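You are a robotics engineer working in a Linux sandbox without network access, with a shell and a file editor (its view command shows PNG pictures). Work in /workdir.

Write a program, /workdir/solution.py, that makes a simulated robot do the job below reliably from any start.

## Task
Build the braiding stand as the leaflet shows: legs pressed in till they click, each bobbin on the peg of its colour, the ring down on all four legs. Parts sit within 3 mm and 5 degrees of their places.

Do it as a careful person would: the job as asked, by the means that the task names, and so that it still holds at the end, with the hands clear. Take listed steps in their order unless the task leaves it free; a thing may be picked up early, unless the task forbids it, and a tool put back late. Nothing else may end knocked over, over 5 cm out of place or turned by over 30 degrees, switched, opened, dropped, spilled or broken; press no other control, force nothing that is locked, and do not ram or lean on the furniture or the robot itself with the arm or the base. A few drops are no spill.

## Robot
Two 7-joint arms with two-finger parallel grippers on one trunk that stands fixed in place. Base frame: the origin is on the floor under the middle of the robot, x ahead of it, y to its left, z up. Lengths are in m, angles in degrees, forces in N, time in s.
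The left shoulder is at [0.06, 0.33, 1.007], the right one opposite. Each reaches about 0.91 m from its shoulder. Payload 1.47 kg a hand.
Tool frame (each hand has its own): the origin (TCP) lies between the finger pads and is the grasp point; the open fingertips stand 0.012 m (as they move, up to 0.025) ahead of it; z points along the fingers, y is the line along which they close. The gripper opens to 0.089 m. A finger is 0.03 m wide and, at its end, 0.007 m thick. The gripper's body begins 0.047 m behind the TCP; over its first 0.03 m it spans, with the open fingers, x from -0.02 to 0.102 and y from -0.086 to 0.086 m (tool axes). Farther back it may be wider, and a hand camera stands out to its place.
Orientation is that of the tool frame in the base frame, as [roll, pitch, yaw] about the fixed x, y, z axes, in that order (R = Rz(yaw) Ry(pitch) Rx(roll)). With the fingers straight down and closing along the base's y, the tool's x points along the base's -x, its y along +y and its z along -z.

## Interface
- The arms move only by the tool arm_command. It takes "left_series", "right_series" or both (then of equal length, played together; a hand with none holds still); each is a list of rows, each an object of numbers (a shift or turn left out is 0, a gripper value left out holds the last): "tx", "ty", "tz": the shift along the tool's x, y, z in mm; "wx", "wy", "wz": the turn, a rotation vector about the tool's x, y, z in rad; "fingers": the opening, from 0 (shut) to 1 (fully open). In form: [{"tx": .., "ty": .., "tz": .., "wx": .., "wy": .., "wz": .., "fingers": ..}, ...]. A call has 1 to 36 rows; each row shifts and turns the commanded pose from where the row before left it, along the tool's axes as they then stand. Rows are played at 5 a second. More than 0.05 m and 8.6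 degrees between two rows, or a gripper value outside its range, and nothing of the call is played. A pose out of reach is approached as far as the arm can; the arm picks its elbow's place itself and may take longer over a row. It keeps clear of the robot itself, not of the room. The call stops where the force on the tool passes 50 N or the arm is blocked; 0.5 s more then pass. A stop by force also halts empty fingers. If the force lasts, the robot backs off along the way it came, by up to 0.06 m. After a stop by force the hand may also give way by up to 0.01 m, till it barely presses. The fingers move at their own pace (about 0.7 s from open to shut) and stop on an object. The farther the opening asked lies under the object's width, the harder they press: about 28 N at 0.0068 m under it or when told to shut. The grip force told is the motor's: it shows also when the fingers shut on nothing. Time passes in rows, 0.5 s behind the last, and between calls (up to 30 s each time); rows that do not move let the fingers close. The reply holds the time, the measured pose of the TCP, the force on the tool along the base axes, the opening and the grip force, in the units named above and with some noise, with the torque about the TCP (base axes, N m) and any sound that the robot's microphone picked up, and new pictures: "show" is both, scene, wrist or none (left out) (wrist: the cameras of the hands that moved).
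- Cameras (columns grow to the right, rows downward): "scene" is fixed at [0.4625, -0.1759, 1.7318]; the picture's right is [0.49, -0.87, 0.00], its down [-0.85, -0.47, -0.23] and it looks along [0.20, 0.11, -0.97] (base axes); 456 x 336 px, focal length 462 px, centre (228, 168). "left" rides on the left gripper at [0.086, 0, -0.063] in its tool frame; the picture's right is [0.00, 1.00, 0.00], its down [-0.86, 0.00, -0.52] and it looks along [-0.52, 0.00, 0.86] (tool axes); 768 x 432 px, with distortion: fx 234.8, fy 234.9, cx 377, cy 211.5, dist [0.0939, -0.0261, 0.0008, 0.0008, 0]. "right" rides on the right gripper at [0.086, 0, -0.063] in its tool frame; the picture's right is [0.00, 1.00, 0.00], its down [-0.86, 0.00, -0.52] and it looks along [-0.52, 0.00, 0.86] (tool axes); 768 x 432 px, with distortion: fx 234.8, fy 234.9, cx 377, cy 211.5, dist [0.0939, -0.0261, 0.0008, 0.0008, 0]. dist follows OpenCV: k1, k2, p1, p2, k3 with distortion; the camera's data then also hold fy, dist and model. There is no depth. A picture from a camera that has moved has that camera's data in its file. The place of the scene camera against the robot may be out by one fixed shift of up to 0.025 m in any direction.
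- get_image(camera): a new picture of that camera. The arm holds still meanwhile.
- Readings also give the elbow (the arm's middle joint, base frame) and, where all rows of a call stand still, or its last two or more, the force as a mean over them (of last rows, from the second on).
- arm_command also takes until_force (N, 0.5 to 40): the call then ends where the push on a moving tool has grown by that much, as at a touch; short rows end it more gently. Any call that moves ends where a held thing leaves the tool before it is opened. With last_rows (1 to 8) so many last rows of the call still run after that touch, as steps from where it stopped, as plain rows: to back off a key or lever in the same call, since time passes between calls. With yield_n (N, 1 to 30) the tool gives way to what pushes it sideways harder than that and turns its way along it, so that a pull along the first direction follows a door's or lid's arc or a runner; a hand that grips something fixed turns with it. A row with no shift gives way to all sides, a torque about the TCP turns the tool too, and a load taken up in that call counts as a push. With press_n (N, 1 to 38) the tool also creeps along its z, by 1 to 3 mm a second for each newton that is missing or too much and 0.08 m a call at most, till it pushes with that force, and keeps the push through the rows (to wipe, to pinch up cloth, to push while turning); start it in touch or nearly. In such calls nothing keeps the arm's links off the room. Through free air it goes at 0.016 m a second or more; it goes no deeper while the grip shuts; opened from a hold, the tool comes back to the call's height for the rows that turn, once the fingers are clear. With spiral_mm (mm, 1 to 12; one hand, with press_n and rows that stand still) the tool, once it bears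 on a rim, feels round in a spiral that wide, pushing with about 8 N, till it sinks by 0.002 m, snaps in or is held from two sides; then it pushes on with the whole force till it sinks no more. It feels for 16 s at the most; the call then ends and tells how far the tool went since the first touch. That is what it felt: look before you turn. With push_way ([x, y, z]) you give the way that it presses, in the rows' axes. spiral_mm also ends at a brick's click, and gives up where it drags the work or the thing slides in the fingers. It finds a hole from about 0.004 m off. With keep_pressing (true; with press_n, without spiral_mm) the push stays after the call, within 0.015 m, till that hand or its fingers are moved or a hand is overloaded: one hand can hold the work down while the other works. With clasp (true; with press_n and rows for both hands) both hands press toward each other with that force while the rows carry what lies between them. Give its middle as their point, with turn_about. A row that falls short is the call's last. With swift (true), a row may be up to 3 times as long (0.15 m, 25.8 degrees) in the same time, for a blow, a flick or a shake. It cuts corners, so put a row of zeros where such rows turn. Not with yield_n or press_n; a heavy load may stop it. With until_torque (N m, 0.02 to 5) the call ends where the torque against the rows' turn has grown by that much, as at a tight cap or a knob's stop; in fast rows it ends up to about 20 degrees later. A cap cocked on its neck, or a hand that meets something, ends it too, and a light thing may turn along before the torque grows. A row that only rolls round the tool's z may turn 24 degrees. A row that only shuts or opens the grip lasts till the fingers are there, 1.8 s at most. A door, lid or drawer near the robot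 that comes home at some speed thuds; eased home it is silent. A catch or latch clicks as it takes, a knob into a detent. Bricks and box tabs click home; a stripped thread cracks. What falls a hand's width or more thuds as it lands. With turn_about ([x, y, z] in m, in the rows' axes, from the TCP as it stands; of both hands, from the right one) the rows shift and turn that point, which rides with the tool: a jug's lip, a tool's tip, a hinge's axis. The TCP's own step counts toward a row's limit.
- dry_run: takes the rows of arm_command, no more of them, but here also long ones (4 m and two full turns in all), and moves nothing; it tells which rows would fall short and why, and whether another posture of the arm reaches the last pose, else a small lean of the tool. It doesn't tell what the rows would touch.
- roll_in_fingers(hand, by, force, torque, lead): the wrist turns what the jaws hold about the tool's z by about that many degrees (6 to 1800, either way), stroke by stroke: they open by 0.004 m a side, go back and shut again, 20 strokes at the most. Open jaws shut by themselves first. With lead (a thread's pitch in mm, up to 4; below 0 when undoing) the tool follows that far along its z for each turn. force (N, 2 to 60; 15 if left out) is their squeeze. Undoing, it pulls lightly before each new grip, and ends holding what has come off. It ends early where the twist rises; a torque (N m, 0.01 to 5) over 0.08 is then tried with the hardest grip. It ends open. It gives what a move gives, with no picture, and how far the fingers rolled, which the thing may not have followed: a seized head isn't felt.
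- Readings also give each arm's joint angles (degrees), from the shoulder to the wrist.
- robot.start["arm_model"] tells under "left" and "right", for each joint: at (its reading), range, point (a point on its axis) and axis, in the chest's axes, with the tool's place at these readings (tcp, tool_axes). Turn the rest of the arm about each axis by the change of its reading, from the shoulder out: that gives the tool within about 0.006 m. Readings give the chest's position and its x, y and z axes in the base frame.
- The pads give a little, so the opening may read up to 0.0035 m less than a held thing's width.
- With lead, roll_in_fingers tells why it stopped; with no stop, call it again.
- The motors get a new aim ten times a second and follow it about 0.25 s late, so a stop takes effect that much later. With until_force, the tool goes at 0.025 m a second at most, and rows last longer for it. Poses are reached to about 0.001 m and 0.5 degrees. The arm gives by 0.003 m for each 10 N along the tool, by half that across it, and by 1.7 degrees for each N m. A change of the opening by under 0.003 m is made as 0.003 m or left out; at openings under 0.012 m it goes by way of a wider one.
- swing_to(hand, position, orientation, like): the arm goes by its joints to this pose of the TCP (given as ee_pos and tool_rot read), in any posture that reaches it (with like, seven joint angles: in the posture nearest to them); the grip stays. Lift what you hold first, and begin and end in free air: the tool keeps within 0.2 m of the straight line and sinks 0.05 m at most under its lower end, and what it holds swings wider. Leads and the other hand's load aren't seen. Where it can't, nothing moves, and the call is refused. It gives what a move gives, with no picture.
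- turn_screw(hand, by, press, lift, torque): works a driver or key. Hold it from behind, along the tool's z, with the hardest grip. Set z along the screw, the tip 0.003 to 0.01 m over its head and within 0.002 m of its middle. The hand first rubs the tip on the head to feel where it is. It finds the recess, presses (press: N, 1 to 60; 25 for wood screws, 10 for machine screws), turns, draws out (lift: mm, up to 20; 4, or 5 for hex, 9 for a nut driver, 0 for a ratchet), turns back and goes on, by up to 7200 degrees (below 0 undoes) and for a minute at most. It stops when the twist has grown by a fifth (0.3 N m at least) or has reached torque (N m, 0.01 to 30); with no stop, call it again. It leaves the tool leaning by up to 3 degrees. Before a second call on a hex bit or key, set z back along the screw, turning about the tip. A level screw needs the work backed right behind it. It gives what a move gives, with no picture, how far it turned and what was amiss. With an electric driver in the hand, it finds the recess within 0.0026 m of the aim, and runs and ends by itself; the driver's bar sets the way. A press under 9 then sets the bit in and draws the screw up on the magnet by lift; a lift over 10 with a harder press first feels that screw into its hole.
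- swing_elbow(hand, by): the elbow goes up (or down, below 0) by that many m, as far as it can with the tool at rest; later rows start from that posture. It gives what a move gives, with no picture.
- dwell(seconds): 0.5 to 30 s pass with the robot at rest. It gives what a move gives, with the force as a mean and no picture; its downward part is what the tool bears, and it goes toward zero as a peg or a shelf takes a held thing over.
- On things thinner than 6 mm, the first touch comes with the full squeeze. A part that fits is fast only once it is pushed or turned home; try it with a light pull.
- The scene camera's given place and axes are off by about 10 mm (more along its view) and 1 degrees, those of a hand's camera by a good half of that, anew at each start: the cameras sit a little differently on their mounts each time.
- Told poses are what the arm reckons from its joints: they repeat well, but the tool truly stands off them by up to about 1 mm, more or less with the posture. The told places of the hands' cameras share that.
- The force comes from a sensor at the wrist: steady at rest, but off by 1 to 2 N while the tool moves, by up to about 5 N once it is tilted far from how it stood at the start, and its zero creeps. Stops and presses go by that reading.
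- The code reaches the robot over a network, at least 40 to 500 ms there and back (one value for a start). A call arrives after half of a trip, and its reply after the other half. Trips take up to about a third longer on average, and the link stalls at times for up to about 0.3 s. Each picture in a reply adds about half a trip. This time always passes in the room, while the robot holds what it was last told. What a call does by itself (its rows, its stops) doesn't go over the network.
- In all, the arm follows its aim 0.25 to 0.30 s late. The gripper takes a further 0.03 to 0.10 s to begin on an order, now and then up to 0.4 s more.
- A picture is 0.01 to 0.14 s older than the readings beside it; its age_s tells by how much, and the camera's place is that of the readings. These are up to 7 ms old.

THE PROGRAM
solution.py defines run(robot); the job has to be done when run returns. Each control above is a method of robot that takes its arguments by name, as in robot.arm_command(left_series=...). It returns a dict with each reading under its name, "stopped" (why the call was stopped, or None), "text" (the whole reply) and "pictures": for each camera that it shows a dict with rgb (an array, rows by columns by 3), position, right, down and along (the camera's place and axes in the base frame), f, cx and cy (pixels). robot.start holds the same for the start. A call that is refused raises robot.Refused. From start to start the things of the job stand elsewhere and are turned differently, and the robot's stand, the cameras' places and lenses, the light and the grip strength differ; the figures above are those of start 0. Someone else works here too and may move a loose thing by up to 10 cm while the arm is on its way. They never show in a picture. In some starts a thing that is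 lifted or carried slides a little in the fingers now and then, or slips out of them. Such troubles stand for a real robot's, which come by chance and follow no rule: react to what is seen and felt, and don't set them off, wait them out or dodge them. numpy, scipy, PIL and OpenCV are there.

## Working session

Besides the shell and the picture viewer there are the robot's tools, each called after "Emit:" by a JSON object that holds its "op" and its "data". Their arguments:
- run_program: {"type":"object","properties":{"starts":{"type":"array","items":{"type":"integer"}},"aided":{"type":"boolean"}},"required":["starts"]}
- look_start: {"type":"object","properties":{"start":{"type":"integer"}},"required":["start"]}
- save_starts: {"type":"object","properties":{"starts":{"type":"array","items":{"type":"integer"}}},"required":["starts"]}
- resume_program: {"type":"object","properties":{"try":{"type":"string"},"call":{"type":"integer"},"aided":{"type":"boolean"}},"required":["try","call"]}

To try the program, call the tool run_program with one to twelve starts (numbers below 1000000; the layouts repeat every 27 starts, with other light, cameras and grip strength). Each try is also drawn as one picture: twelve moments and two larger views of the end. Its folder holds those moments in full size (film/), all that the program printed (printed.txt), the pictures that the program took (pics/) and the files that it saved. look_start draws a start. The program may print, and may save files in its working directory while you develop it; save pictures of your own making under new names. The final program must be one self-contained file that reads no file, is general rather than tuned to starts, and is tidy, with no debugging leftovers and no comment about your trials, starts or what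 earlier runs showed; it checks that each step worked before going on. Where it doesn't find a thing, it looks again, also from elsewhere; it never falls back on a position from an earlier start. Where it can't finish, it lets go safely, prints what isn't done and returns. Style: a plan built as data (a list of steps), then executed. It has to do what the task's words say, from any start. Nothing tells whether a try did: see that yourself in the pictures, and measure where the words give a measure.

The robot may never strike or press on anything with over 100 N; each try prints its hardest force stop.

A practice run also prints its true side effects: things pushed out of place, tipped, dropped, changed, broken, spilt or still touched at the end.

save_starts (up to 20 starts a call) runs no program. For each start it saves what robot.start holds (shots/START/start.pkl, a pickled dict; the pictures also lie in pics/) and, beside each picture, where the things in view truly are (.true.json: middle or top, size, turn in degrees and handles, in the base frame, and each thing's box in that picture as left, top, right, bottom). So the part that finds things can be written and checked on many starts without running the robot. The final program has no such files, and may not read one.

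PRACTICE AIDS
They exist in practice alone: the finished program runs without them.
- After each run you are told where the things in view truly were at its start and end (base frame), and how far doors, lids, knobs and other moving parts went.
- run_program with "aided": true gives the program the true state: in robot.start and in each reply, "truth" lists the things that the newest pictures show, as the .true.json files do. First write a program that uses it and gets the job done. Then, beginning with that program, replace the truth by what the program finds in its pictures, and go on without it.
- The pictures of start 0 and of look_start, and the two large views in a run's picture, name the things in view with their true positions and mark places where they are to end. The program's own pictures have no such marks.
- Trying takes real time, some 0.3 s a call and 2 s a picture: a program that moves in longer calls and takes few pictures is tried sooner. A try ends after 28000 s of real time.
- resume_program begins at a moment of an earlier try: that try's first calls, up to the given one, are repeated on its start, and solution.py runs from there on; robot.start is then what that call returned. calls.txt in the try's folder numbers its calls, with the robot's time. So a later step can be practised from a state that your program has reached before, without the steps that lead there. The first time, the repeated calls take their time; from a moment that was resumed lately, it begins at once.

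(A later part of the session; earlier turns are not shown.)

```bash
cd /workdir; cat > dev/tr.sh <<'E'
#!/bin/sh
# condensed trace: tr.sh run [from-pattern]
sed -e 's/{.until_force.: \([0-9]*\)}/u\1/' -e 's/ arm_c / /' -e 's/ row [0-9]* ([a-z]* hand): the force on the tool changed.*commanded pose now[a-z ]*/ STOP/' -e 's/ row [0-9]* ([a-z]* hand): the force on the tool changed[a-z ;]*/ STOP/' -e 's/  */ /g' -e 's/\[ /[/g' -e 's/ J $//' -e 's/0\.\([0-9][0-9][0-9][0-9]\)/.\1/g' /workdir/runs/$1/trace.txt
E
chmod +x dev/tr.sh; dev/tr.sh 015_start2 | grep -v -E "^[0-9]+ [0-9]+s [lr] [0-9]+ \[.*\]$" | grep -v -E "swing|u6 .*\] $" | cut -c1-170 | sed -n '/== press in the leg by the green/,$p'
```

```text
== press in the leg by the green peg
 CHOOSE leg right cost 0.1 final [.5712 .1530 .8163|45.0 40.1 0.0] [.7275 -.1333 .8112|15.0 40.0 0.0] .0216
33 62s r 19 [.5712 .1531 1.0192|44.8 40.2 0.0] o40.0 F [0.4 -0.4 -0.7] J [13 24 33 98 -26 22 16] 
 look 10 ?leg err[0.4 -0.7 -0.5] t0.1/0
35 69s r 8 u6 [.5712 .1531 .8864|45.2 40.2 -0.0] o40.0 F [0.7 -0.6 -0.6]
 look 11 leg err[0.2 -1. -0.3] t0.0/0
38 74s r 5 u6 [.5699 .1523 .8163|45.3 40.1 -0.1] o40.0 F [0.6 -0.2 -0.5]
 held 12 0.62 leg err[1.2 -0.8 -0.6] t0.9/0 chg [1.6 0. 0.1 0.8 -0.3 0. ]
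 look 12 
 CHOOSE leg right cost 0.1 final [.5703 .1529 .8662|45.2 40.0 0.0] [.7262 -.1322 .8112|11.1 39.2 -0.5] 0.022
43 82s r 15 [.7259 -.1324 .8965|11.0 39.0 -0.7] o22.0 F [0.5 0.3 -0.2] J [11 29 3 105 -33 7 35] 
 held 13 0.62 leg err[-0.5 -0.9 0.1] t1.5/1 chg [-1.8 -0.2 0.5 -0.3 1.2 -0. ]
 look 13 base err[-0.3 -0.8 0. ] t0.1/0 y-0.2
45 86s r 3 u6 [.7259 -.1325 .8611|11.0 39.0 -0.7] o22.0 F [0.3 0.3 -0.1]
 held 14 0.62 leg err[-0.4 -1.1 0.5] t1.5/1 chg [0.1 -0.1 0.7 0. 0.1 -0. ]
 look 14 base err[-0.4 -1.1 0.2] t0.1/0 y-0.2
 slide_in [.7273 -.1321 .8097|11.0 40.5 -0.4]
47 89s r 3 u5 [.7275 -.1325 .8375|11.2 40.3 -0.4] o22.0 F [0.3 0.1 -0.3]
48 92s r 11 u5 [.7274 -.1324 .8109|11.2 40.3 -0.4] o22.0 F [0. -0.5 3. ]
49 94s r 12 u18 [.7283 -.1329 .8089|10.8 40.6 0.2] o21.6 F [1. -0.2 -0.1] J STOP: snap
 look 15 base err[-0.4 -1.4 0.2] t0.1/0 y-0.2; leg err[-0.8 -1.4 -1.9] t0.0/0
== press in the leg by the blue peg
 CHOOSE leg left cost 0.1 final [.6284 .1557 .8165|-15.0 40.1 0.0] [.7154 -.0544 .8110|-30.0 39.9 0.0] .0216
56 107s l 10 [.6286 .1557 1.0201|-14.7 40.2 -0.3] o39.6 F [0.4 -0.4 -0.7] J [-15 0 32 125 -6 13 7] 
 look 16 leg err[-0. -1.1 0.4] t0.0/0
58 114s l 8 u6 [.6282 .1562 .8866|-15.1 39.6 0.3] o40.0 F [0.5 -0.5 -1.1]
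 look 17 leg err[-0.6 -1.9 -0.7] t0.1/0
61 119s l 4 u6 [.6273 .1550 .8160|-15.2 40.0 0.3] o39.6 F [0.5 -0.8 -0.7]
 held 18 0.46 leg err[-0.8 -0. -3.4] t0.3/0 chg [-0.9 -0.9 -2.4 -0.2 0.1 0. ]
 look 18 
 CHOOSE leg left cost 0.1 final [.6270 .1547 .8658|-15.1 39.8 0.2] [.7166 -.0537 .8134|-33.8 40.0 0.3] .0216
66 126s l 12 [.7167 -.0538 .8962|-33.5 39.9 0.2] o21.6 F [0.4 -0.4 -1.1] J [6 45 28 85 -43 16 25] 
 held 19 0.6 leg err[-1. -1.7 0. ] t0.9/0 chg [0.7 -1.6 4.1 -0.3 -1. 0. ]
 look 19 base err[-0.4 -1.2 0.4] t0.0/0 y-0.2
68 130s l 3 u6 [.7171 -.0535 .8631|-34.0 39.9 0.3] o21.6 F [0.6 -0.8 -1.4]
 held 20 0.64 leg err[-1. -1.2 0.2] t0.7/0 chg [-0.3 0.2 0.3 0.3 0.2 0. ]
 look 20 base err[-0.7 -1.5 0.3] t0.0/0 y-0.2
 slide_in [.7158 -.0523 .8092|-33.4 39.4 -0.4]
70 133s l 3 u5 [.7161 -.0525 .8369|-33.3 39.4 -0.1] o21.6 F [0.6 -1.3 -1.6]
71 136s l 11 u5 [.7160 -.0529 .8103|-33.2 39.5 -0.1] o21.6 F [0.4 -1. -0.2] J STOP
72 139s l 12 u18 [.7161 -.0534 .8102|-33.3 39.9 -0.0] o21.6 F [0.5 -0.6 0.2] J STOP
 look 21 base err[-0.6 -1.5 0.4] t0.0/0 y-0.1; leg err[-1.5 -1.1 -1.1] t0.0/0
 PRESS the leg by the blue peg [0.3 -0.5 0. ] False
 look 22 base err[-0.4 -1.6 -0. ] t0.0/0 y-0.2; ?leg err[-1.2 -1.2 -1.5] t0.0/0
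81 149s l 7 u4 [.7196 -.0570 .8946|-30.1 24.7 -0.0] o0.0 F [0.1 -0.5 0. ] J STOP
82 153s l 18 u27 [.7233 -.0586 .8949|-30.1 26.3 -0.1] o0.0 F [-0.6 -0.3 1.7] J STOP
83 158s l 26 u40 [.7235 -.0582 .8948|-30.1 26.8 -0.2] o0.0 F [-0.3 -0.6 2.1] J STOP
 look 23 base err[-0.1 -1.5 0.2] t0.0/0 y-0.2; ?leg err[-0.7 -1.1 -0.8] t0.0/0
 PRESS the leg by the blue peg [0. -0. 0.] False
 look 24 base err[-0.1 -1.3 0.1] t0.0/0 y-0.2; leg err[-1.2 -0.5 -1.3] t0.0/0
89 164s l 3 u6 [.7199 -.0572 .9240|-30.2 24.5 0.1] o0.0 F [0.4 0. 0. ]
 look 25 base err[-0.3 -1.5 0.1] t0.0/0 y-0.2; ?leg err[-1.5 -0.7 -1.2] t0.0/0
92 168s l 7 u4 [.7188 -.0568 .8947|-29.8 25.0 0.3] o0.0 F [0.5 -0.5 0.2] J STOP
93 172s l 18 u27 [.7222 -.0584 .8950|-30.0 26.6 0.0] o0.0 F [-0.2 -0.3 1.2] J STOP
94 177s l 26 u40 [.7215 -.0588 .8948|-30.0 27.0 0.3] o0.0 F [-0.2 -0.1 2.1] J STOP
 look 26 base err[0.1 -1.6 0.2] t0.0/0 y-0.2; ?leg err[-0.5 -1.1 -0.9] t0.0/0
== press in the leg by the yellow peg
 CHOOSE leg left cost 0.1 final [.6862 .1555 .8166|-15.1 40.1 0.2] [.6513 -.1427 .8110|-45.0 40.0 -0.0] .0216
 look 27 leg err[-0.2 -1. 0.3] t0.1/0
100 188s l 5 u6 [.6859 .1552 .8867|-15.3 39.7 0.7] o40.0 F [0.4 -0.3 -0.4]
 look 28 leg err[-0.3 -0.7 0.1] t0.1/0
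103 194s l 5 u6 [.6863 .1545 .8173|-15.0 40.2 0.1] o40.0 F [0.5 -0.8 -0.8]
 held 29 0.61 leg err[0.6 -2.2 1.7] t0.5/0 chg [-0.4 -2. 2.5 -0.2 -0.2 -0. ]
 look 29 
 CHOOSE leg left cost 0.4 final [.6858 .1546 .8680|-15.0 40.2 0.1] [.6520 -.1414 .8085|-35.7 39.7 0.1] .0216
108 202s l 14 [.6525 -.1420 .8974|-35.7 39.5 0.2] o21.6 F [0. -1. -1.1] J [22 42 18 87 -39 15 31] 
 held 30 0.63 leg err[-0.7 -1.3 0.4] t0.5/1 chg [0.2 1.3 -1.6 0.3 -0.1 -0. ]
 look 30 base err[0.3 -0.6 0.7] t0.0/0 y-0.1
110 205s l 3 u6 [.6527 -.1416 .8580|-35.8 39.5 0.2] o21.6 F [0.2 -0.7 -1.3]
 held 31 0.62 leg err[-1.3 -1.6 -0. ] t0.6/1 chg [-0.7 -0.7 -0.1 0.1 -0. -0. ]
 look 31 base err[-0.5 -1.5 0.8] t0.0/0 y-0.1
 slide_in [.6521 -.1419 .8108|-35.3 39.8 -0.4]
112 208s l 3 u5 [.6522 -.1417 .8386|-35.4 39.8 -0.3] o21.6 F [0.5 -1. -1.1]
113 210s l 11 u5 [.6523 -.1424 .8234|-35.4 39.7 -0.4] o21.6 F [-0.6 -0.8 -0.5] J STOP
114 228s l 5 {'press_n': 14} [.6444 -.1362 .8097|-34.9 41.0 -1.4] o21.6 F [-1. -8.2 8.2] J the left tool went since the first touch: [-.0079, .0061, -.0014]
115 231s l 12 u18 [.6457 -.1382 .8012|-35.8 41.8 -0.3] o21.6 F [-4.4 -5.3 22. ] J heard: snap
 look 32 ?base LOST; ?leg LOST LOST base LOST leg LOST leg LOST leg
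 MISHAP the base is not where it was
 find 1 base err[-0.7 -1.8 0.8] t0.0/0 y0.4
== press in the leg by the red peg
 CHOOSE leg left cost 0.1 final [.7444 .1555 .8164|-14.9 40.2 -0.1] [.6361 -.0552 .8116|-30.0 40.0 0.0] .0216
121 243s l 12 [.7446 .1546 .9185|-15.1 40.1 0.1] o40.0 F [0.7 -0.5 -0.7] J [-4 30 18 102 -33 9 24] 
 look 33 leg err[-0.9 -1.7 -0.4] t0.0/0
123 246s l 3 u6 [.7445 .1562 .8864|-15.1 40.1 0.1] o40.0 F [0.7 -1. -0.4]
 look 34 ?leg err[-0.9 -1.7 -0.4] t0.0/0
126 251s l 5 u6 [.7434 .1541 .8159|-15.1 40.1 0.1] o40.0 F [0.5 -0.7 -0.7]
 held 35 0.57 leg err[1.1 -2. 3.4] t0.8/0 chg [0.4 -1.8 4.2 -0.2 -0.7 -0. ]
 look 35 
 CHOOSE leg left cost 0.1 final [.7436 .1546 .8661|-15.0 40.1 0.1] [.6364 -.0532 .8075|-33.8 39.2 0.1] .0216
131 259s l 12 [.6369 -.0530 .8962|-33.6 39.2 -0.1] o21.6 F [0.7 -1.1 -0.7] J [13 31 18 105 -40 7 31] 
 held 36 0.62 leg err[-0.6 -1.2 0.6] t0.7/1 chg [-1. 0.4 -2.9 0.6 0.3 -0. ]
 look 36 base err[-0.5 -1. 0.7] t0.0/0 y0.1
133 262s l 3 u6 [.6370 -.0529 .8575|-33.7 39.2 -0.1] o21.6 F [0.4 -1.1 -1. ]
 held 37 0.61 leg err[-1.4 -1.4 -0.3] t0.7/1 chg [0.1 -0.3 -0.2 0. -0. -0. ]
 look 37 base err[-0.5 -1.1 0.6] t0.0/0 y0.1
 slide_in [.6376 -.0523 .8104|-33.8 39.8 -0.4]
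135 266s l 2 u5 [.6378 -.0524 .8376|-33.5 39.8 -0.3] o21.6 F [0.3 -1.1 -0.9]
136 268s l 11 u5 [.6375 -.0530 .8103|-33.6 39.9 -0.2] o21.6 F [-0.2 0.1 2.3]
137 271s l 12 u18 [.6376 -.0533 .8080|-33.7 39.9 -0.1] o21.6 F [0.5 -0.9 -2.5] J STOP: snap
 look 38 base err[-0.7 -1.1 0.6] t0.0/0 y0.1; leg err[-1.4 -1.9 -0.9] t0.0/0
== put the green bobbin on its peg
 CHOOSE green bobbin right cost 4.0 final [.7445 .0831 .7875|30.0 40.0 -0.0] [.7602 -.1613 .8005|60.0 40.0 -0.0] .0356
144 283s r 19 [.7447 .0835 1.0203|30.2 40.1 -0.3] o52.4 F [0.6 -0.3 -0.3] J [18 43 20 65 -23 33 13] 
 look 39 green bobbin err[-0.8 -1.3 1. ] t0.0/0
146 291s r 10 u6 [.7434 .0836 .8577|30.2 40.1 -0.3] o52.4 F [0.6 0. -0.4]
 look 40 green bobbin err[-0.7 -0.9 0.5] t0.0/0
149 296s r 4 u6 [.7430 .0828 .7875|29.9 39.8 -0.0] o52.4 F [0.5 -0.3 -0.6]
 held 41 0.7 green bobbin err[-0.1 -1. -0.6] t1.2/0 chg [0.1 -0.1 -1.7 -0.5 0.9 0. ]
 look 41 
 CHOOSE green bobbin right cost 1.6 final [.7431 .0824 .8370|29.6 40.0 0.6] [.7599 -.1615 .8022|60.5 41.1 -0.0] .0356
154 304s r 15 [.7602 -.1622 .9419|60.7 41.2 -0.2] o35.6 F [0.5 -0.5 -1.1] J [-35 53 60 84 -16 37 -49] 
 held 42 0.69 green bobbin err[-0.8 -0.7 -1. ] t2.3/3 chg [0.1 -0.5 -1.4 -2.1 1.2 -0. ]
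 look 42 base err[-0.8 0.7 0.2] t0.0/0 y0.1
156 309s r 6 u6 [.7601 -.1610 .8519|60.7 41.2 -0.2] o35.6 F [0.4 -0.5 -1.1]
 held 43 0.76 green bobbin err[-1. -1.2 -1.3] t3.2/3 chg [-0.1 -0.7 -0.3 -0.7 0.4 -0. ]
 look 43 base err[-0.3 0.5 0.1] t0.1/0 y0.1
 slide_in [.7598 -.1595 .8032|60.5 44.2 0.0]
158 311s r 2 u5 [.7598 -.1597 .8370|60.5 44.1 0.2] o35.6 F [0.6 -0.6 -1.1]
159 313s r 13 u5 [.7597 -.1595 .8245|60.4 44.1 0.2] o35.6 F [0.5 -0.8 -0.2] J STOP
160 319s r 5 {'press_n': 14} [.7586 -.1613 .8017|60.8 43.7 -0.4] o35.6 F [0.3 -0.9 0.6] J row 5 (right hand): it sank and bears again, or is held from two sides; the comm
 look 44 base err[-0.6 0.5 0.3] t0.1/0 y-0.0; green bobbin err[-0.2 0.1 1.1] t0.0/0
== put the blue bobbin on its peg
 CHOOSE blue bobbin left cost 3.1 final [.6286 .0865 .7878|-30.1 40.1 0.1] [.7474 -.0063 .8000|-59.9 40.0 -0.1] .0356
167 331s l 12 [.6297 .0865 1.0198|-30.3 39.9 0.5] o52.4 F [0.6 -0.4 -0.8] J [0 5 22 119 8 15 -15] 
 look 45 blue bobbin err[-0.4 0.1 0.5] t0.0/0
169 339s l 10 u6 [.6293 .0860 .8580|-29.9 40.2 0.0] o52.4 F [0.7 -0.8 -0.7]
 look 46 blue bobbin err[-0.4 -0.4 0.8] t0.0/0
172 344s l 4 u6 [.6280 .0861 .7881|-29.8 40.2 0.0] o52.4 F [0.6 -0.5 -0.8]
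 held 47 0.62 blue bobbin err[-0.6 -1.2 1.5] t2.3/0 chg [-0.9 -1.2 0.1 1.2 2. -0. ]
 look 47 
 CHOOSE blue bobbin left cost 0.7 final [.6275 .0867 .8372|-29.9 40.1 -0.1] [.7478 -.0053 .7998|-49.8 42.4 -0.2] .0356
177 351s l 11 [.7482 -.0055 .9091|-49.8 42.3 -0.0] o35.6 F [1. -1.2 -1.1] J [-1 46 33 84 -2 17 -32] 
 held 48 0.67 blue bobbin err[-2.2 -0.9 0.6] t1.1/2 chg [-0.6 0.4 -0.9 0.8 0.7 0. ]
 look 48 base err[-0.9 -0.7 0.2] t0.0/0 y0.0
179 355s l 4 u6 [.7481 -.0055 .8493|-49.8 42.3 -0.0] o35.6 F [0.8 -1.1 -1.2]
 held 49 0.66 blue bobbin err[-2.2 -1.1 0.7] t1.3/2 chg [0.1 -0.2 -0.1 0.1 0.1 0. ]
 look 49 base err[-1. -1.2 0.2] t0.1/0 y0.0
 slide_in [.7475 -.0070 .8008|-50.0 43.5 0.0]
181 357s l 2 u5 [.7472 -.0073 .8351|-50.1 43.2 0.1] o35.6 F [0.8 -1.2 -0.9]
182 360s l 14 u5 [.7474 -.0072 .8230|-50.1 43.2 0.2] o35.6 F [0.8 -1.5 -0.9] J STOP
183 363s l 5 {'press_n': 14} [.7466 -.0065 .8007|-50.0 43.2 -0.0] o35.6 F [0.3 -0.8 0.2] J row 5 (left hand): it sank and bears again, or is held from two sides; the comm
 look 50 base err[-0.9 -0.9 0.4] t0.0/0 y0.0; blue bobbin err[-0.6 -0.9 1.9] t0.0/0
== put the yellow bobbin on its peg
 CHOOSE yellow bobbin right cost 2.5 final [.5035 -.0642 .7766|30.0 40.0 0.0] [.6108 -.1730 .8001|30.0 40.0 0.0] .0356
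190 374s r 11 [.5034 -.0642 1.0210|29.6 40.0 0.4] o52.4 F [0.2 0. -0.4] J [-1 -16 33 139 24 15 -17] 
 look 51 yellow bobbin err[-0.8 -1.1 0.5] t0.0/0
192 384s r 10 u6 [.5039 -.0650 .8473|29.6 40.0 0.4] o52.4 F [0.5 0.1 -0.5]
 look 52 yellow bobbin err[0.1 -1. 1.8] t0.0/0
195 388s r 5 u6 [.5033 -.0644 .7779|30.0 39.8 -0.2] o52.4 F [0.2 -0.2 -0.2]
 held 53 0.72 yellow bobbin err[0.5 -1.5 0.6] t0.2/0 chg [0.4 -0.5 -1.2 -0.1 0.2 -0. ]
 look 53 
 CHOOSE yellow bobbin right cost 0.2 final [.5033 -.0646 .8277|29.9 40.1 -0.1] [.6103 -.1722 .8014|25.2 40.3 0.0] 0.036
200 396s r 11 [.6110 -.1723 .8965|25.3 40.3 0.2] o36.0 F [0.4 0.1 -0.8] J [-34 18 41 130 -56 -3 34] 
 held 54 0.64 yellow bobbin err[-0.9 -2.1 -2.3] t2.2/1 chg [-1.2 -1.7 -2.7 -0.9 2. 0. ]
 look 54 base err[-0.7 -0.5 -0.1] t0.1/0 y-0.1
202 400s r 4 u6 [.6100 -.1726 .8517|25.3 40.3 0.1] o36.0 F [0.6 0.2 -0.8]
 held 55 0.72 yellow bobbin err[-0.9 -2.7 -3. ] t3.3/1 chg [-0. -0.3 -1. -0.5 1. 0. ]
 look 55 base err[-0. -0.9 0.1] t0.1/0 y-0.1
 slide_in [.6113 -.1706 .8049|25.2 43.5 -0.0]
204 402s r 2 u5 [.6119 -.1701 .8392|25.5 43.4 -0.4] o36.0 F [0.6 0.1 -0.9]
205 404s r 14 u5 [.6122 -.1702 .8240|25.5 43.4 -0.3] o36.0 F [0.3 0.1 0.1] J STOP
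206 409s r 5 {'press_n': 14} [.6097 -.1728 .8014|25.3 44.4 0.1] o36.0 F [0. -0.3 0.7] J row 5 (right hand): it sank and bears again, or is held from two sides; the comman
 look 56 base err[-0.3 -1.2 0.3] t0.1/0 y-0.1; yellow bobbin err[-1. -2.8 0.2] t0.0/0
== put the red bobbin on its peg
 CHOOSE red bobbin left cost 2.5 final [.6861 .0856 .7875|-15.0 40.1 0.0] [.5987 -.0219 .8002|-29.9 39.9 -0.1] .0356
213 423s l 13 [.6865 .0858 1.0198|-15.2 39.9 0.2] o52.4 F [0.8 -0.7 -0.7] J [-5 16 28 105 -30 21 29] 
 look 57 red bobbin err[-0.1 -0.6 -0. ] t0.0/0
215 431s l 10 u6 [.6866 .0858 .8577|-15.2 39.9 0.2] o52.4 F [0.7 -0.4 -0.7]
 look 58 red bobbin err[-0.5 -1.5 0.5] t0.0/0
218 436s l 5 u6 [.6857 .0839 .7876|-15.1 40.0 0.1] o52.4 F [0.6 -0.4 -0.8]
 held 59 0.67 red bobbin err[-1.7 -1.4 -0.1] t3.1/0 chg [-1.9 -1.4 -0.7 0.9 3. -0. ]
 look 59 
 CHOOSE red bobbin left cost 1.0 final [.6851 .0848 .8384|-15.0 40.0 0.1] [.6002 -.0206 .8008|-29.9 43.0 -0.2] .0356
 held 60 0.76 red bobbin err[-2.4 -1. 0.2] t0.4/3 chg [-0.3 -0. -0.4 0.3 0.5 -0. ]
 look 60 base err[-0.8 -1.3 0.6] t0.0/0 y-0.1
225 446s l 4 u6 [.6006 -.0206 .8508|-29.5 43.3 -0.4] o35.6 F [0.8 -1. -1.1]
 held 61 0.79 red bobbin err[-2.3 -1.7 -0.1] t0.5/3 chg [0. -0. -0.1 0.1 0.1 -0. ]
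 look 61 base err[-0.8 -1.5 0.8] t0.0/0 y-0.1
 slide_in [.5997 -.0208 .8018|-30.0 43.8 -0.2]
227 448s l 2 u5 [.5997 -.0206 .8356|-30.2 43.9 -0.1] o35.6 F [0.8 -1.1 -1. ]
228 450s l 13 u5 [.6001 -.0207 .8229|-30.2 43.9 -0.1] o35.6 F [0.4 -0.8 -0.4] J STOP
229 457s l 5 {'press_n': 14} [.5975 -.0214 .8003|-30.0 44.5 0.3] o35.6 F [1.1 -0.5 0.1] J row 5 (left hand): it sank and bears again, or is held from two sides; the comma
 look 62 base err[-1. -0.9 0.1] t0.1/0 y-0.1; red bobbin err[-3.1 -1.4 -2.6] t0.0/0
== check the legs and the bobbins
 look 63 base err[-0.3 -1.3 0.3] t0.0/0 y0.0; leg err[-0.5 -1.1 -1.3] t0.1/0; leg err[-0.7 -1.5 -0.7] t0.1/0; leg err[-0.5 -1.8 -0.9] t0.2/0; leg err[-0.3 -1.3 -1.2] t0.1
239 469s l 12 [.6868 .1902 .9497|-65.2 55.0 0.1] o88.8 F [1. -1.8 -1. ] J [-25 60 45 54 -163 -53 100] 
 look 64 base err[-0.8 -1.6 0.5] t0.1/0 y-0.0; leg err[-0.6 -1. -1. ] t0.1/0; leg err[-0.5 -1.5 -0.8] t0.1/0; leg err[-0.6 -1.5 -0.5] t0.1/0; leg err[-0.6 -1.2 -0.7] t0.1
 look 65 base err[-0.9 -1.8 0.1] t0.0/0 y-0.1; leg err[-0.6 -1.1 -1.3] t0.1/0; leg err[-0.4 -1.5 -0.9] t0.1/0; leg err[-0.5 -1.7 -0.7] t0.1/0; leg err[-0.5 -1.2 -0.9] t0.
247 483s r 11 [.6857 -.3902 1.0207|65.0 54.9 -0.2] o88.8 F [0.8 -1. -1.1] J [105 -57 -99 91 -4 55 -74] 
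 look 66 base err[-1.1 0.7 0.6] t0.0/0 y0.1; leg err[-0.7 -0.8 -1.1] t0.1/0; leg err[-0.4 -1.3 -1.4] t0.0/0; leg err[-0.5 -1.6 -1.2] t0.1/0; leg err[-0.2 -0.8 -1. ] t0.0/
 misfits [2.3 -1.7 0.1] [2.3 -1. 0.1] [2.1 -1.9 0.1] [1.8 -1.6 0.1] [1.1 0.8 0. ] [2.2 0.5 0. ] [0.5 -0.1 0. ] [2.2 0.4 0. ] clicked 3
== put the ring down on the legs
 CHOOSE ring right cost 1.5 final [.6226 -.3119 .7846|7.6 10.1 0.1] [.6749 -.0366 .8665|5.1 10.0 -0.0] 0.054
250 488s r 15 [.6219 -.3117 1.0207|7.7 10.2 0.0] o86.0 F [-0.2 0.1 0.2] J [125 -16 -116 100 -16 62 5] 
 look 67 ring err[-0.3 0.4 1.4] t0.3/0 y-0.3
252 496s r 10 u6 [.6228 -.3117 .8542|7.7 10.2 0.0] o86.0 F [0.2 0.3 0.2]
 look 68 ring err[-0.2 0.1 0.4] t0.5/0 y-0.4
255 500s r 4 u6 [.6223 -.3112 .7842|7.6 10.2 0.5] o86.0 F [0.3 0.1 0.2]
 held 69 0.83 ring err[-1. -0.6 0. ] t0.4/0 y-0.3 chg [-0. -0.1 -0.6 -0.5 0.4 0.1]
 look 69 
 CHOOSE ring right cost 0.5 final [.6227 -.3122 .8349|7.5 10.1 0.4] [.6749 -.0365 .8675|4.9 10.5 0.4] .0552
260 509s r 16 [.6751 -.0359 .9321|4.9 10.5 0.3] o55.2 F [-0.1 0.2 -1.9] J [174 -47 -127 71 -44 69 42] 
261 510s r 2 u6 [.6744 -.0367 .9173|4.9 10.5 0.3] o55.2 F [-0.3 0.2 -1.8]
 held 70 0.81 ring err[-0.6 -0.5 -0.6] t0.2/0 y0.1 chg [0. -0. -0.1 0. -0.1 0. ]
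 look 70 base err[-1.6 0. -0. ] t0.0/0 y-0.2
 slide_in [.6746 -.0372 .8670|4.6 10.4 0.4]
263 513s r 3 u5 [.6742 -.0376 .8937|4.8 10.5 0.3] o55.2 F [0. 0.3 -1.9]
264 515s r 11 u5 [.6749 -.0375 .8675|4.5 10.4 0.3] o55.2 F [0.3 -0.8 -1.6] J STOP
 look 71 base err[-1.8 -0.3 0.2] t0.0/0 y0.1; ring err[-1.3 -0.5 -1.3] t0.5/1 y-0.2
== check the whole stand
 look 72 base err[-1.7 -1.3 0.2] t0.0/0 y-0.1; ?leg err[-1.6 -3. -1.6] t0.1/0; leg err[-1.4 -1.3 -1.9] t0.0/0; ?leg err[-1.3 -3.4 -1.7] t0.1/0; ?leg err[-0.7 -2.6 -1.5] t
272 DRY right hand would fall short: row 12 (row 12: the arm is stretched; short by 0.015 m and 4.0 degrees; another posture of the arm reaches the last pose)
 look 73 base err[-1.1 0.5 0.5] t0.0/0 y0.2; leg err[-0.5 -0.3 -1.2] t0.0/0; ?leg err[-1. 0.6 -1.5] t0.0/0; leg err[-0.2 -0.1 -1.3] t0.0/0; ?leg err[-0.3 -1.1 -1.1] t0.1/
280 539s l 14 [.5464 -.0202 1.0198|5.1 51.9 0.1] o88.8 F [0.2 -0.7 -0.4] J [-57 -48 90 121 21 21 38] 
 look 74 base err[0.3 -0.8 0.4] t0.0/0 y0.4; ?leg err[1. -1.5 -1.3] t0.0/0; ?leg err[0.3 -0.6 -1.6] t0.0/0; ?leg err[1.2 -1.5 -1.4] t0.0/0; ?leg err[1. -2.5 -1.2] t0.1/0;
283 544s l 11 [.6864 .1899 1.0206|-65.5 55.0 0.3] o88.8 F [0.7 -1.7 -1.3] J [-131 -32 115 99 88 77 -107] 
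 look 75 base err[0.1 -1.3 0.6] t0.0/0 y0.1; ?leg err[0.6 -2.3 -1.1] t0.1/0; leg err[-0.2 -0.4 -1.4] t0.0/0; ?leg err[0.8 -1.9 -1.3] t0.1/0; ?leg err[0.9 -2.9 -1. ] t0.1/
 misfits [1.6 -1.7 0. ] [0.9 -1. 0. ] [0.3 -1.9 0. ] [1.8 -1.6 0.1] [1.1 -0.4 0. ] [1. 1.3 0. ] [1.3 0.5 0. ] [0.7 -0.7 0. ] [1.2 0.3 0.4] clicked 3
== take the hands away
real 656.6211516857147 cpu 82.798883765
```

```bash
cd /workdir; dev/tr.sh 015_start0 | grep -v -E "^[0-9]+ [0-9]+s [lr] [0-9]+ \[.*\]( J \[.*\] )?$" | grep -v -E "swing|u6 .*\]$|^ look [0-9]+ $|slide_in" | cut -c1-150 | sed -n '/== press in the leg by the green/,$p' | awk '/== put the red/{f=1} f||/MISHAP|LOST|find|==|press_n|snap|PRESS|DRY|u5.*STOP/' | head -120
```

```text
== press in the leg by the green peg
48 93s r 11 u5 [.6949 -.2254 .8116|8.5 39.4 -0.1] o22.0 F [0.4 0.5 1.2] J STOP
 PRESS the leg by the green peg [0.4 -0.2 0. ] False
59 109s r 18 u27 [.7078 -.2230 .8918|15.1 9.9 0.0] o0.0 F [-1.2 -0.8 2.7] J STOP: snap
== press in the leg by the blue peg
78 142s r 11 u5 [.7000 -.1464 .8533|4.0 30.0 -0.7] o21.7 F [0.2 0.3 -0.2] J STOP
79 145s r 5 {'press_n': 14} [.7004 -.1471 .8399|4.1 29.6 -0.5] o21.7 F [-0.3 0.4 0.7] J row 5 (right hand): it sank and bears again, or is held from t
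== press in the leg by the yellow peg
103 192s l 12 u18 [.6187 -.2184 .8097|-47.0 39.7 0.1] o21.7 F [-0.6 0. 0.3] J STOP: snap
== press in the leg by the red peg
125 229s l 12 u18 [.6225 -.1408 .8092|-40.4 40.0 0.1] o21.7 F [1.2 1.1 -1.4] J STOP: snap
== put the green bobbin on its peg
152 280s r 13 u5 [.7310 -.2643 .8233|56.4 46.2 0.1] o36.0 F [0.1 0. 1.3] J STOP
153 286s r 5 {'press_n': 14} [.7290 -.2656 .8005|56.4 45.1 -0.2] o36.0 F [0.1 -0.5 1.3] J row 5 (right hand): it sank and bears again, or is held from
== put the blue bobbin on its peg
175 327s l 14 u5 [.7387 -.1095 .8224|-68.7 44.0 0.5] o35.7 F [0.7 1.7 0.3] J STOP
176 331s l 5 {'press_n': 14} [.7375 -.1093 .8003|-68.4 44.3 0.3] o35.7 F [1. 1.5 1.3] J row 5 (left hand): it sank and bears again, or is held from tw
== put the yellow bobbin on its peg
== put the red bobbin on its peg
 CHOOSE red bobbin left cost 2.5 final [.6846 -.0110 .7871|-30.0 40.0 0.0] [.5891 -.1038 .7999|-45.0 40.0 -0.1] .0356
 look 56 red bobbin err[-0.4 -0.1 0.3] t0.0/0
 look 57 red bobbin err[-0.8 -0.2 0.9] t0.0/0
 held 58 0.7 red bobbin err[-0.7 0.2 0.6] t3.3/0 chg [-0.7 -0.5 -0.3 1.7 2.8 -0. ]
 CHOOSE red bobbin left cost 0.4 final [.6842 -.0117 .8377|-30.3 40.0 0.0] [.5891 -.1030 .8000|-43.0 43.3 -0.1] .0357
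215 409s l 9 [.6608 -.0330 .8795|-33.4 40.9 0.2] o0.0 F [1.5 1.7 -0.7] J row 5 (left hand): the held thing left the tool; the commanded pose is now th
 MISHAP the red bobbin has slipped out of the fingers
 find 0 red bobbin LOST
 find 1 red bobbin LOST
 find 2 red bobbin err[0.6 0.2 1.5] t85.7/90
 CHOOSE red bobbin right cost 13.5 final [.7092 -.0249 .7819|0.5 54.3 -0.0] [.5945 -.0943 .7946|75.0 -40.0 0.0] .0356
 look 61 red bobbin err[0.4 0.2 1.7] t86.2/90
 look 62 red bobbin err[0.7 0.5 0.9] t87.1/90
 held 63 0.56 red bobbin err[-0. -0.2 0.9] t88.5/90 chg [-1.1 -0.3 -1.4 -0. 1.2 -0. ]
 CHOOSE red bobbin right cost 8.6 final [.7100 -.0253 .8320|2.4 52.7 -0.3] [.5921 -.0928 .7937|85.7 -38.9 0.1] 0.036
 held 64 0.54 red bobbin err[0.2 0.3 1.3] t6.9/2 chg [-0.1 1.1 0.9 -6.5 0.5 0. ]
 look 64 base err[0. 1. 0.4] t0.2/0 y0.2
 held 65 0.49 red bobbin err[-0.1 -1.5 1.1] t4.6/1 chg [-0.1 -2.3 -0.1 1.8 -0.2 -0. ]
 look 65 base err[0.4 0.5 0.7] t0.1/0 y0.2
 CHOOSE red bobbin right cost 7.8 final [.5919 -.0920 .8439|85.6 -38.7 0.1] [.5928 -.0921 .7949|85.7 -34.0 0.1] 0.036
 held 66 0.52 red bobbin err[0.7 -1. 0.5] t1.4/3 chg [0.2 -0.3 -0.2 1.5 -0.2 0. ]
 look 66 base err[0.4 0.2 0.7] t0.1/0 y0.2
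244 464s r 2 u5 [.5929 -.0918 .8288|85.7 -35.6 0.3] o36.0 F [0.1 0.7 -0.1]
245 467s r 14 u5 [.5926 -.0935 .8142|85.7 -35.7 0.3] o36.0 F [0.4 -1.8 -1.3] J STOP
246 485s r 5 {'press_n': 14} [.5881 -.0880 .7940|84.7 -36.2 0.1] o36.0 F [0.6 0.4 9.9] J the right tool went since the first touch: [-.0052, .0048, -.
 look 67 ?base err[5.4 -4.8 0.7] t0.1/0 y0.2; ?red bobbin LOST LOST red bobbin
 MISHAP the red bobbin is not where it was
 find 1 red bobbin LOST
 find 2 red bobbin err[0.9 -0.1 0.5] t0.2/0
 CHOOSE red bobbin left cost 2.7 final [.5847 -.0988 .8003|-45.0 39.8 0.0] [.5897 -.1039 .8007|-45.0 39.9 0.0] .0356
 look 69 red bobbin err[0.5 0. 0.4] t0.0/0
 look 70 red bobbin err[0.1 -0. 1.1] t0.0/0 LOST base LOST leg LOST leg LOST leg LOST leg LOST green bobbin LOST blue bobbin LOST yellow bobbin
 held 71 0.72 red bobbin err[-1.5 -0.2 0.4] t3.0/1 chg [-0.5 -1.6 -0.5 2.1 2. -0. ]
 find 2 base LOST
 find 3 base LOST
 held 73 0.65 red bobbin err[-0.7 -0.5 1.3] t18.6/16 chg [0.3 0.6 0.7 0.1 0.4 -0. ]
 find 4 base LOST
 held 74 0.71 red bobbin err[-1.4 0.2 1.5] t11.6/14 chg [-0.8 -1.1 -3. 0.4 0.2 0. ]
 find 5 base LOST
 held 75 0.69 red bobbin err[-0.9 -0.9 1.3] t3.9/1 chg [0.5 1.1 -0.8 0. 0.1 0. ]
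 find 6 base LOST
 held 76 0.73 red bobbin err[0.5 -0.8 1.5] t7.0/6 chg [0.9 0.1 1. 0. -1.7 0. ]
 find 7 base LOST
 held 77 0.74 red bobbin err[0.1 -0.6 1.9] t19.7/19 chg [-0.3 -0. 0.2 0. -0.4 -0. ]
 find 8 base LOST
 held 78 0.73 red bobbin err[-0.2 -1. 2.1] t22.2/22 chg [-0.7 -0.1 -4.8 0.2 0.3 -0. ]
 find 8 base LOST
 MISHAP the base is not to be found
 find 8 base LOST
 find 8 base LOST
 held 80 0.68 red bobbin err[0.9 -0.7 1.4] t17.3/18 chg [-1. 0.4 -3.5 0. -0.1 -0. ]
 find 8 base LOST
 held 81 0.68 red bobbin err[-0.8 -0. 2.8] t12.5/12 chg [-0.1 -0.7 1.2 0.6 0.2 0. ]
 find 8 base LOST
 held 82 0.62 red bobbin err[-0.3 -1.6 1.5] t2.8/3 chg [-0.2 0.4 -0.7 0.1 0.3 0. ]
 find 8 base LOST
 held 83 0.72 red bobbin err[0.1 -0.4 1.4] t7.1/8 chg [-0.4 0.3 -0.3 -0. -0.8 0. ]
 find 8 base LOST
 held 84 0.69 red bobbin err[1. -1. 2.1] t19.7/21 chg [-0. 0.1 0.9 0. -0.3 -0. ]
 find 8 base LOST
 held 85 0.74 red bobbin err[0.4 -1.6 1.3] t22.1/23 chg [-0.2 -0.6 -0.9 0.1 0. -0. ]
 find 8 base LOST
 MISHAP the base is not to be found
 find 8 base LOST
 find 8 base LOST
 held 87 0.72 red bobbin err[0.8 -0.6 1.7] t16.9/18 chg [-0.3 0.1 0.2 0. 0.1 -0. ]
 find 8 base LOST
 held 88 0.68 red bobbin err[-1.4 -0.7 1.4] t12.4/12 chg [0.1 0. -0. 0.4 0.2 0. ]
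 find 8 base LOST
 held 89 0.61 red bobbin err[-0.1 -1.1 2.4] t3.1/3 chg [0.3 0.3 0.3 0.2 0.5 -0. ]
 find 8 base LOST
 held 90 0.72 red bobbin err[0.1 -0.2 1. ] t7.4/8 chg [-0.2 0.1 -0.5 0. -0.8 -0. ]
 find 8 base LOST
 held 91 0.68 red bobbin err[1.4 -0.9 1.8] t20.0/21 chg [0.7 -0.1 0.2 0. -0.3 -0. ]
 find 8 base LOST
 held 92 0.7 red bobbin err[-0. -0.9 2.1] t21.8/22 chg [-1.9 1. -3.6 0. 0.1 0. ]
 find 8 base LOST
 MISHAP the base is not to be found
 find 8 base LOST
 find 8 base LOST
 held 94 0.71 red bobbin err[0.1 -0.9 1.6] t17.0/17 chg [-0. -0.1 -0.1 0. -0. -0. ]
 find 8 base LOST
 held 95 0.68 red bobbin err[-1.1 0.3 2.2] t12.8/13 chg [-0. -0.2 0.2 0.4 0.2 0. ]
 find 8 base LOST
 held 96 0.6 red bobbin err[0.5 -1.1 1.6] t2.6/4 chg [-0.1 0.8 -2.4 0.1 0.3 -0. ]
 find 8 base LOST
 held 97 0.77 red bobbin err[0.8 -0.1 1.1] t7.4/9 chg [-0.3 0.1 -0.4 -0. -0.6 0. ]
 find 8 base LOST
 held 98 0.68 red bobbin err[0.9 -0.2 2. ] t19.9/21 chg [0.6 -0.4 0.6 0. -0.2 -0. ]
 find 8 base LOST
 held 99 0.75 red bobbin err[0.7 -1.5 1.7] t21.9/23 chg [-0.1 -0.2 -0.1 0.1 0.1 0. ]
 find 8 base LOST
 MISHAP the base is not to be found
 find 8 base LOST
 find 8 base LOST
 held 101 0.71 red bobbin err[0.5 -0.5 1.7] t16.0/16 chg [-0.5 0.3 -1.6 -0.1 -0.9 -0. ]
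 find 8 base LOST
 held 102 0.67 red bobbin err[-1.3 0.3 2.1] t13.7/14 chg [-0.5 -0.3 0.3 0.2 0.1 0. ]
 find 8 base LOST
 held 103 0.6 red bobbin err[-0. -0.5 2.6] t1.6/1 chg [0. 0.6 -0.2 0. 0. 0. ]
 find 8 base LOST
```

```bash
cd /workdir; ls; ls src dev runs; wc -l src/*.py; cat dev/mk.sh
```

```text
dev
pics
runs
shots
solution.py
src
start0
v
dev:
cal.pkl
cam0.py
data.py
e1.py
e2.py
e3.py
e4.py
ed.py
g1.py
g2.py
g3.py
h1.py
h2.py
h3.py
h4.py
kin.py
lib0.py
m1.py
mk.sh
mont.py
p1.py
poses.pkl
rooms.pkl
rs.py
sol.py
t1.py
t2.py
t3.py
t4.py
t5.py
t6.py
tr.sh
trace.py
z1.py

runs:
003_start6
004_start0
005_start2
006_start2
007_start1
007_start12
007_start13
007_start17
007_start18
007_start19
007_start21
007_start22
007_start23
007_start24
007_start5
007_start6
008_start2
009_start2
010_start2
011_start2
012_start2
013_start2
014_start2
015_start0
015_start2

src:
a_shapes.py
b_vision.py
c_room.py
d_plan.py
e_arms.py
f_build.py
  324 src/a_shapes.py
  344 src/b_vision.py
  206 src/c_room.py
  282 src/d_plan.py
   93 src/e_arms.py
  463 src/f_build.py
 1712 total
#!/bin/sh
cd /workdir; cat src/[a-z]_*.py > dev/sol.py
if [ "$1" = final ]; then cp dev/sol.py solution.py; else cat dev/sol.py dev/trace.py > solution.py; fi
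python3 -c "import solution" && wc -l dev/sol.py
```

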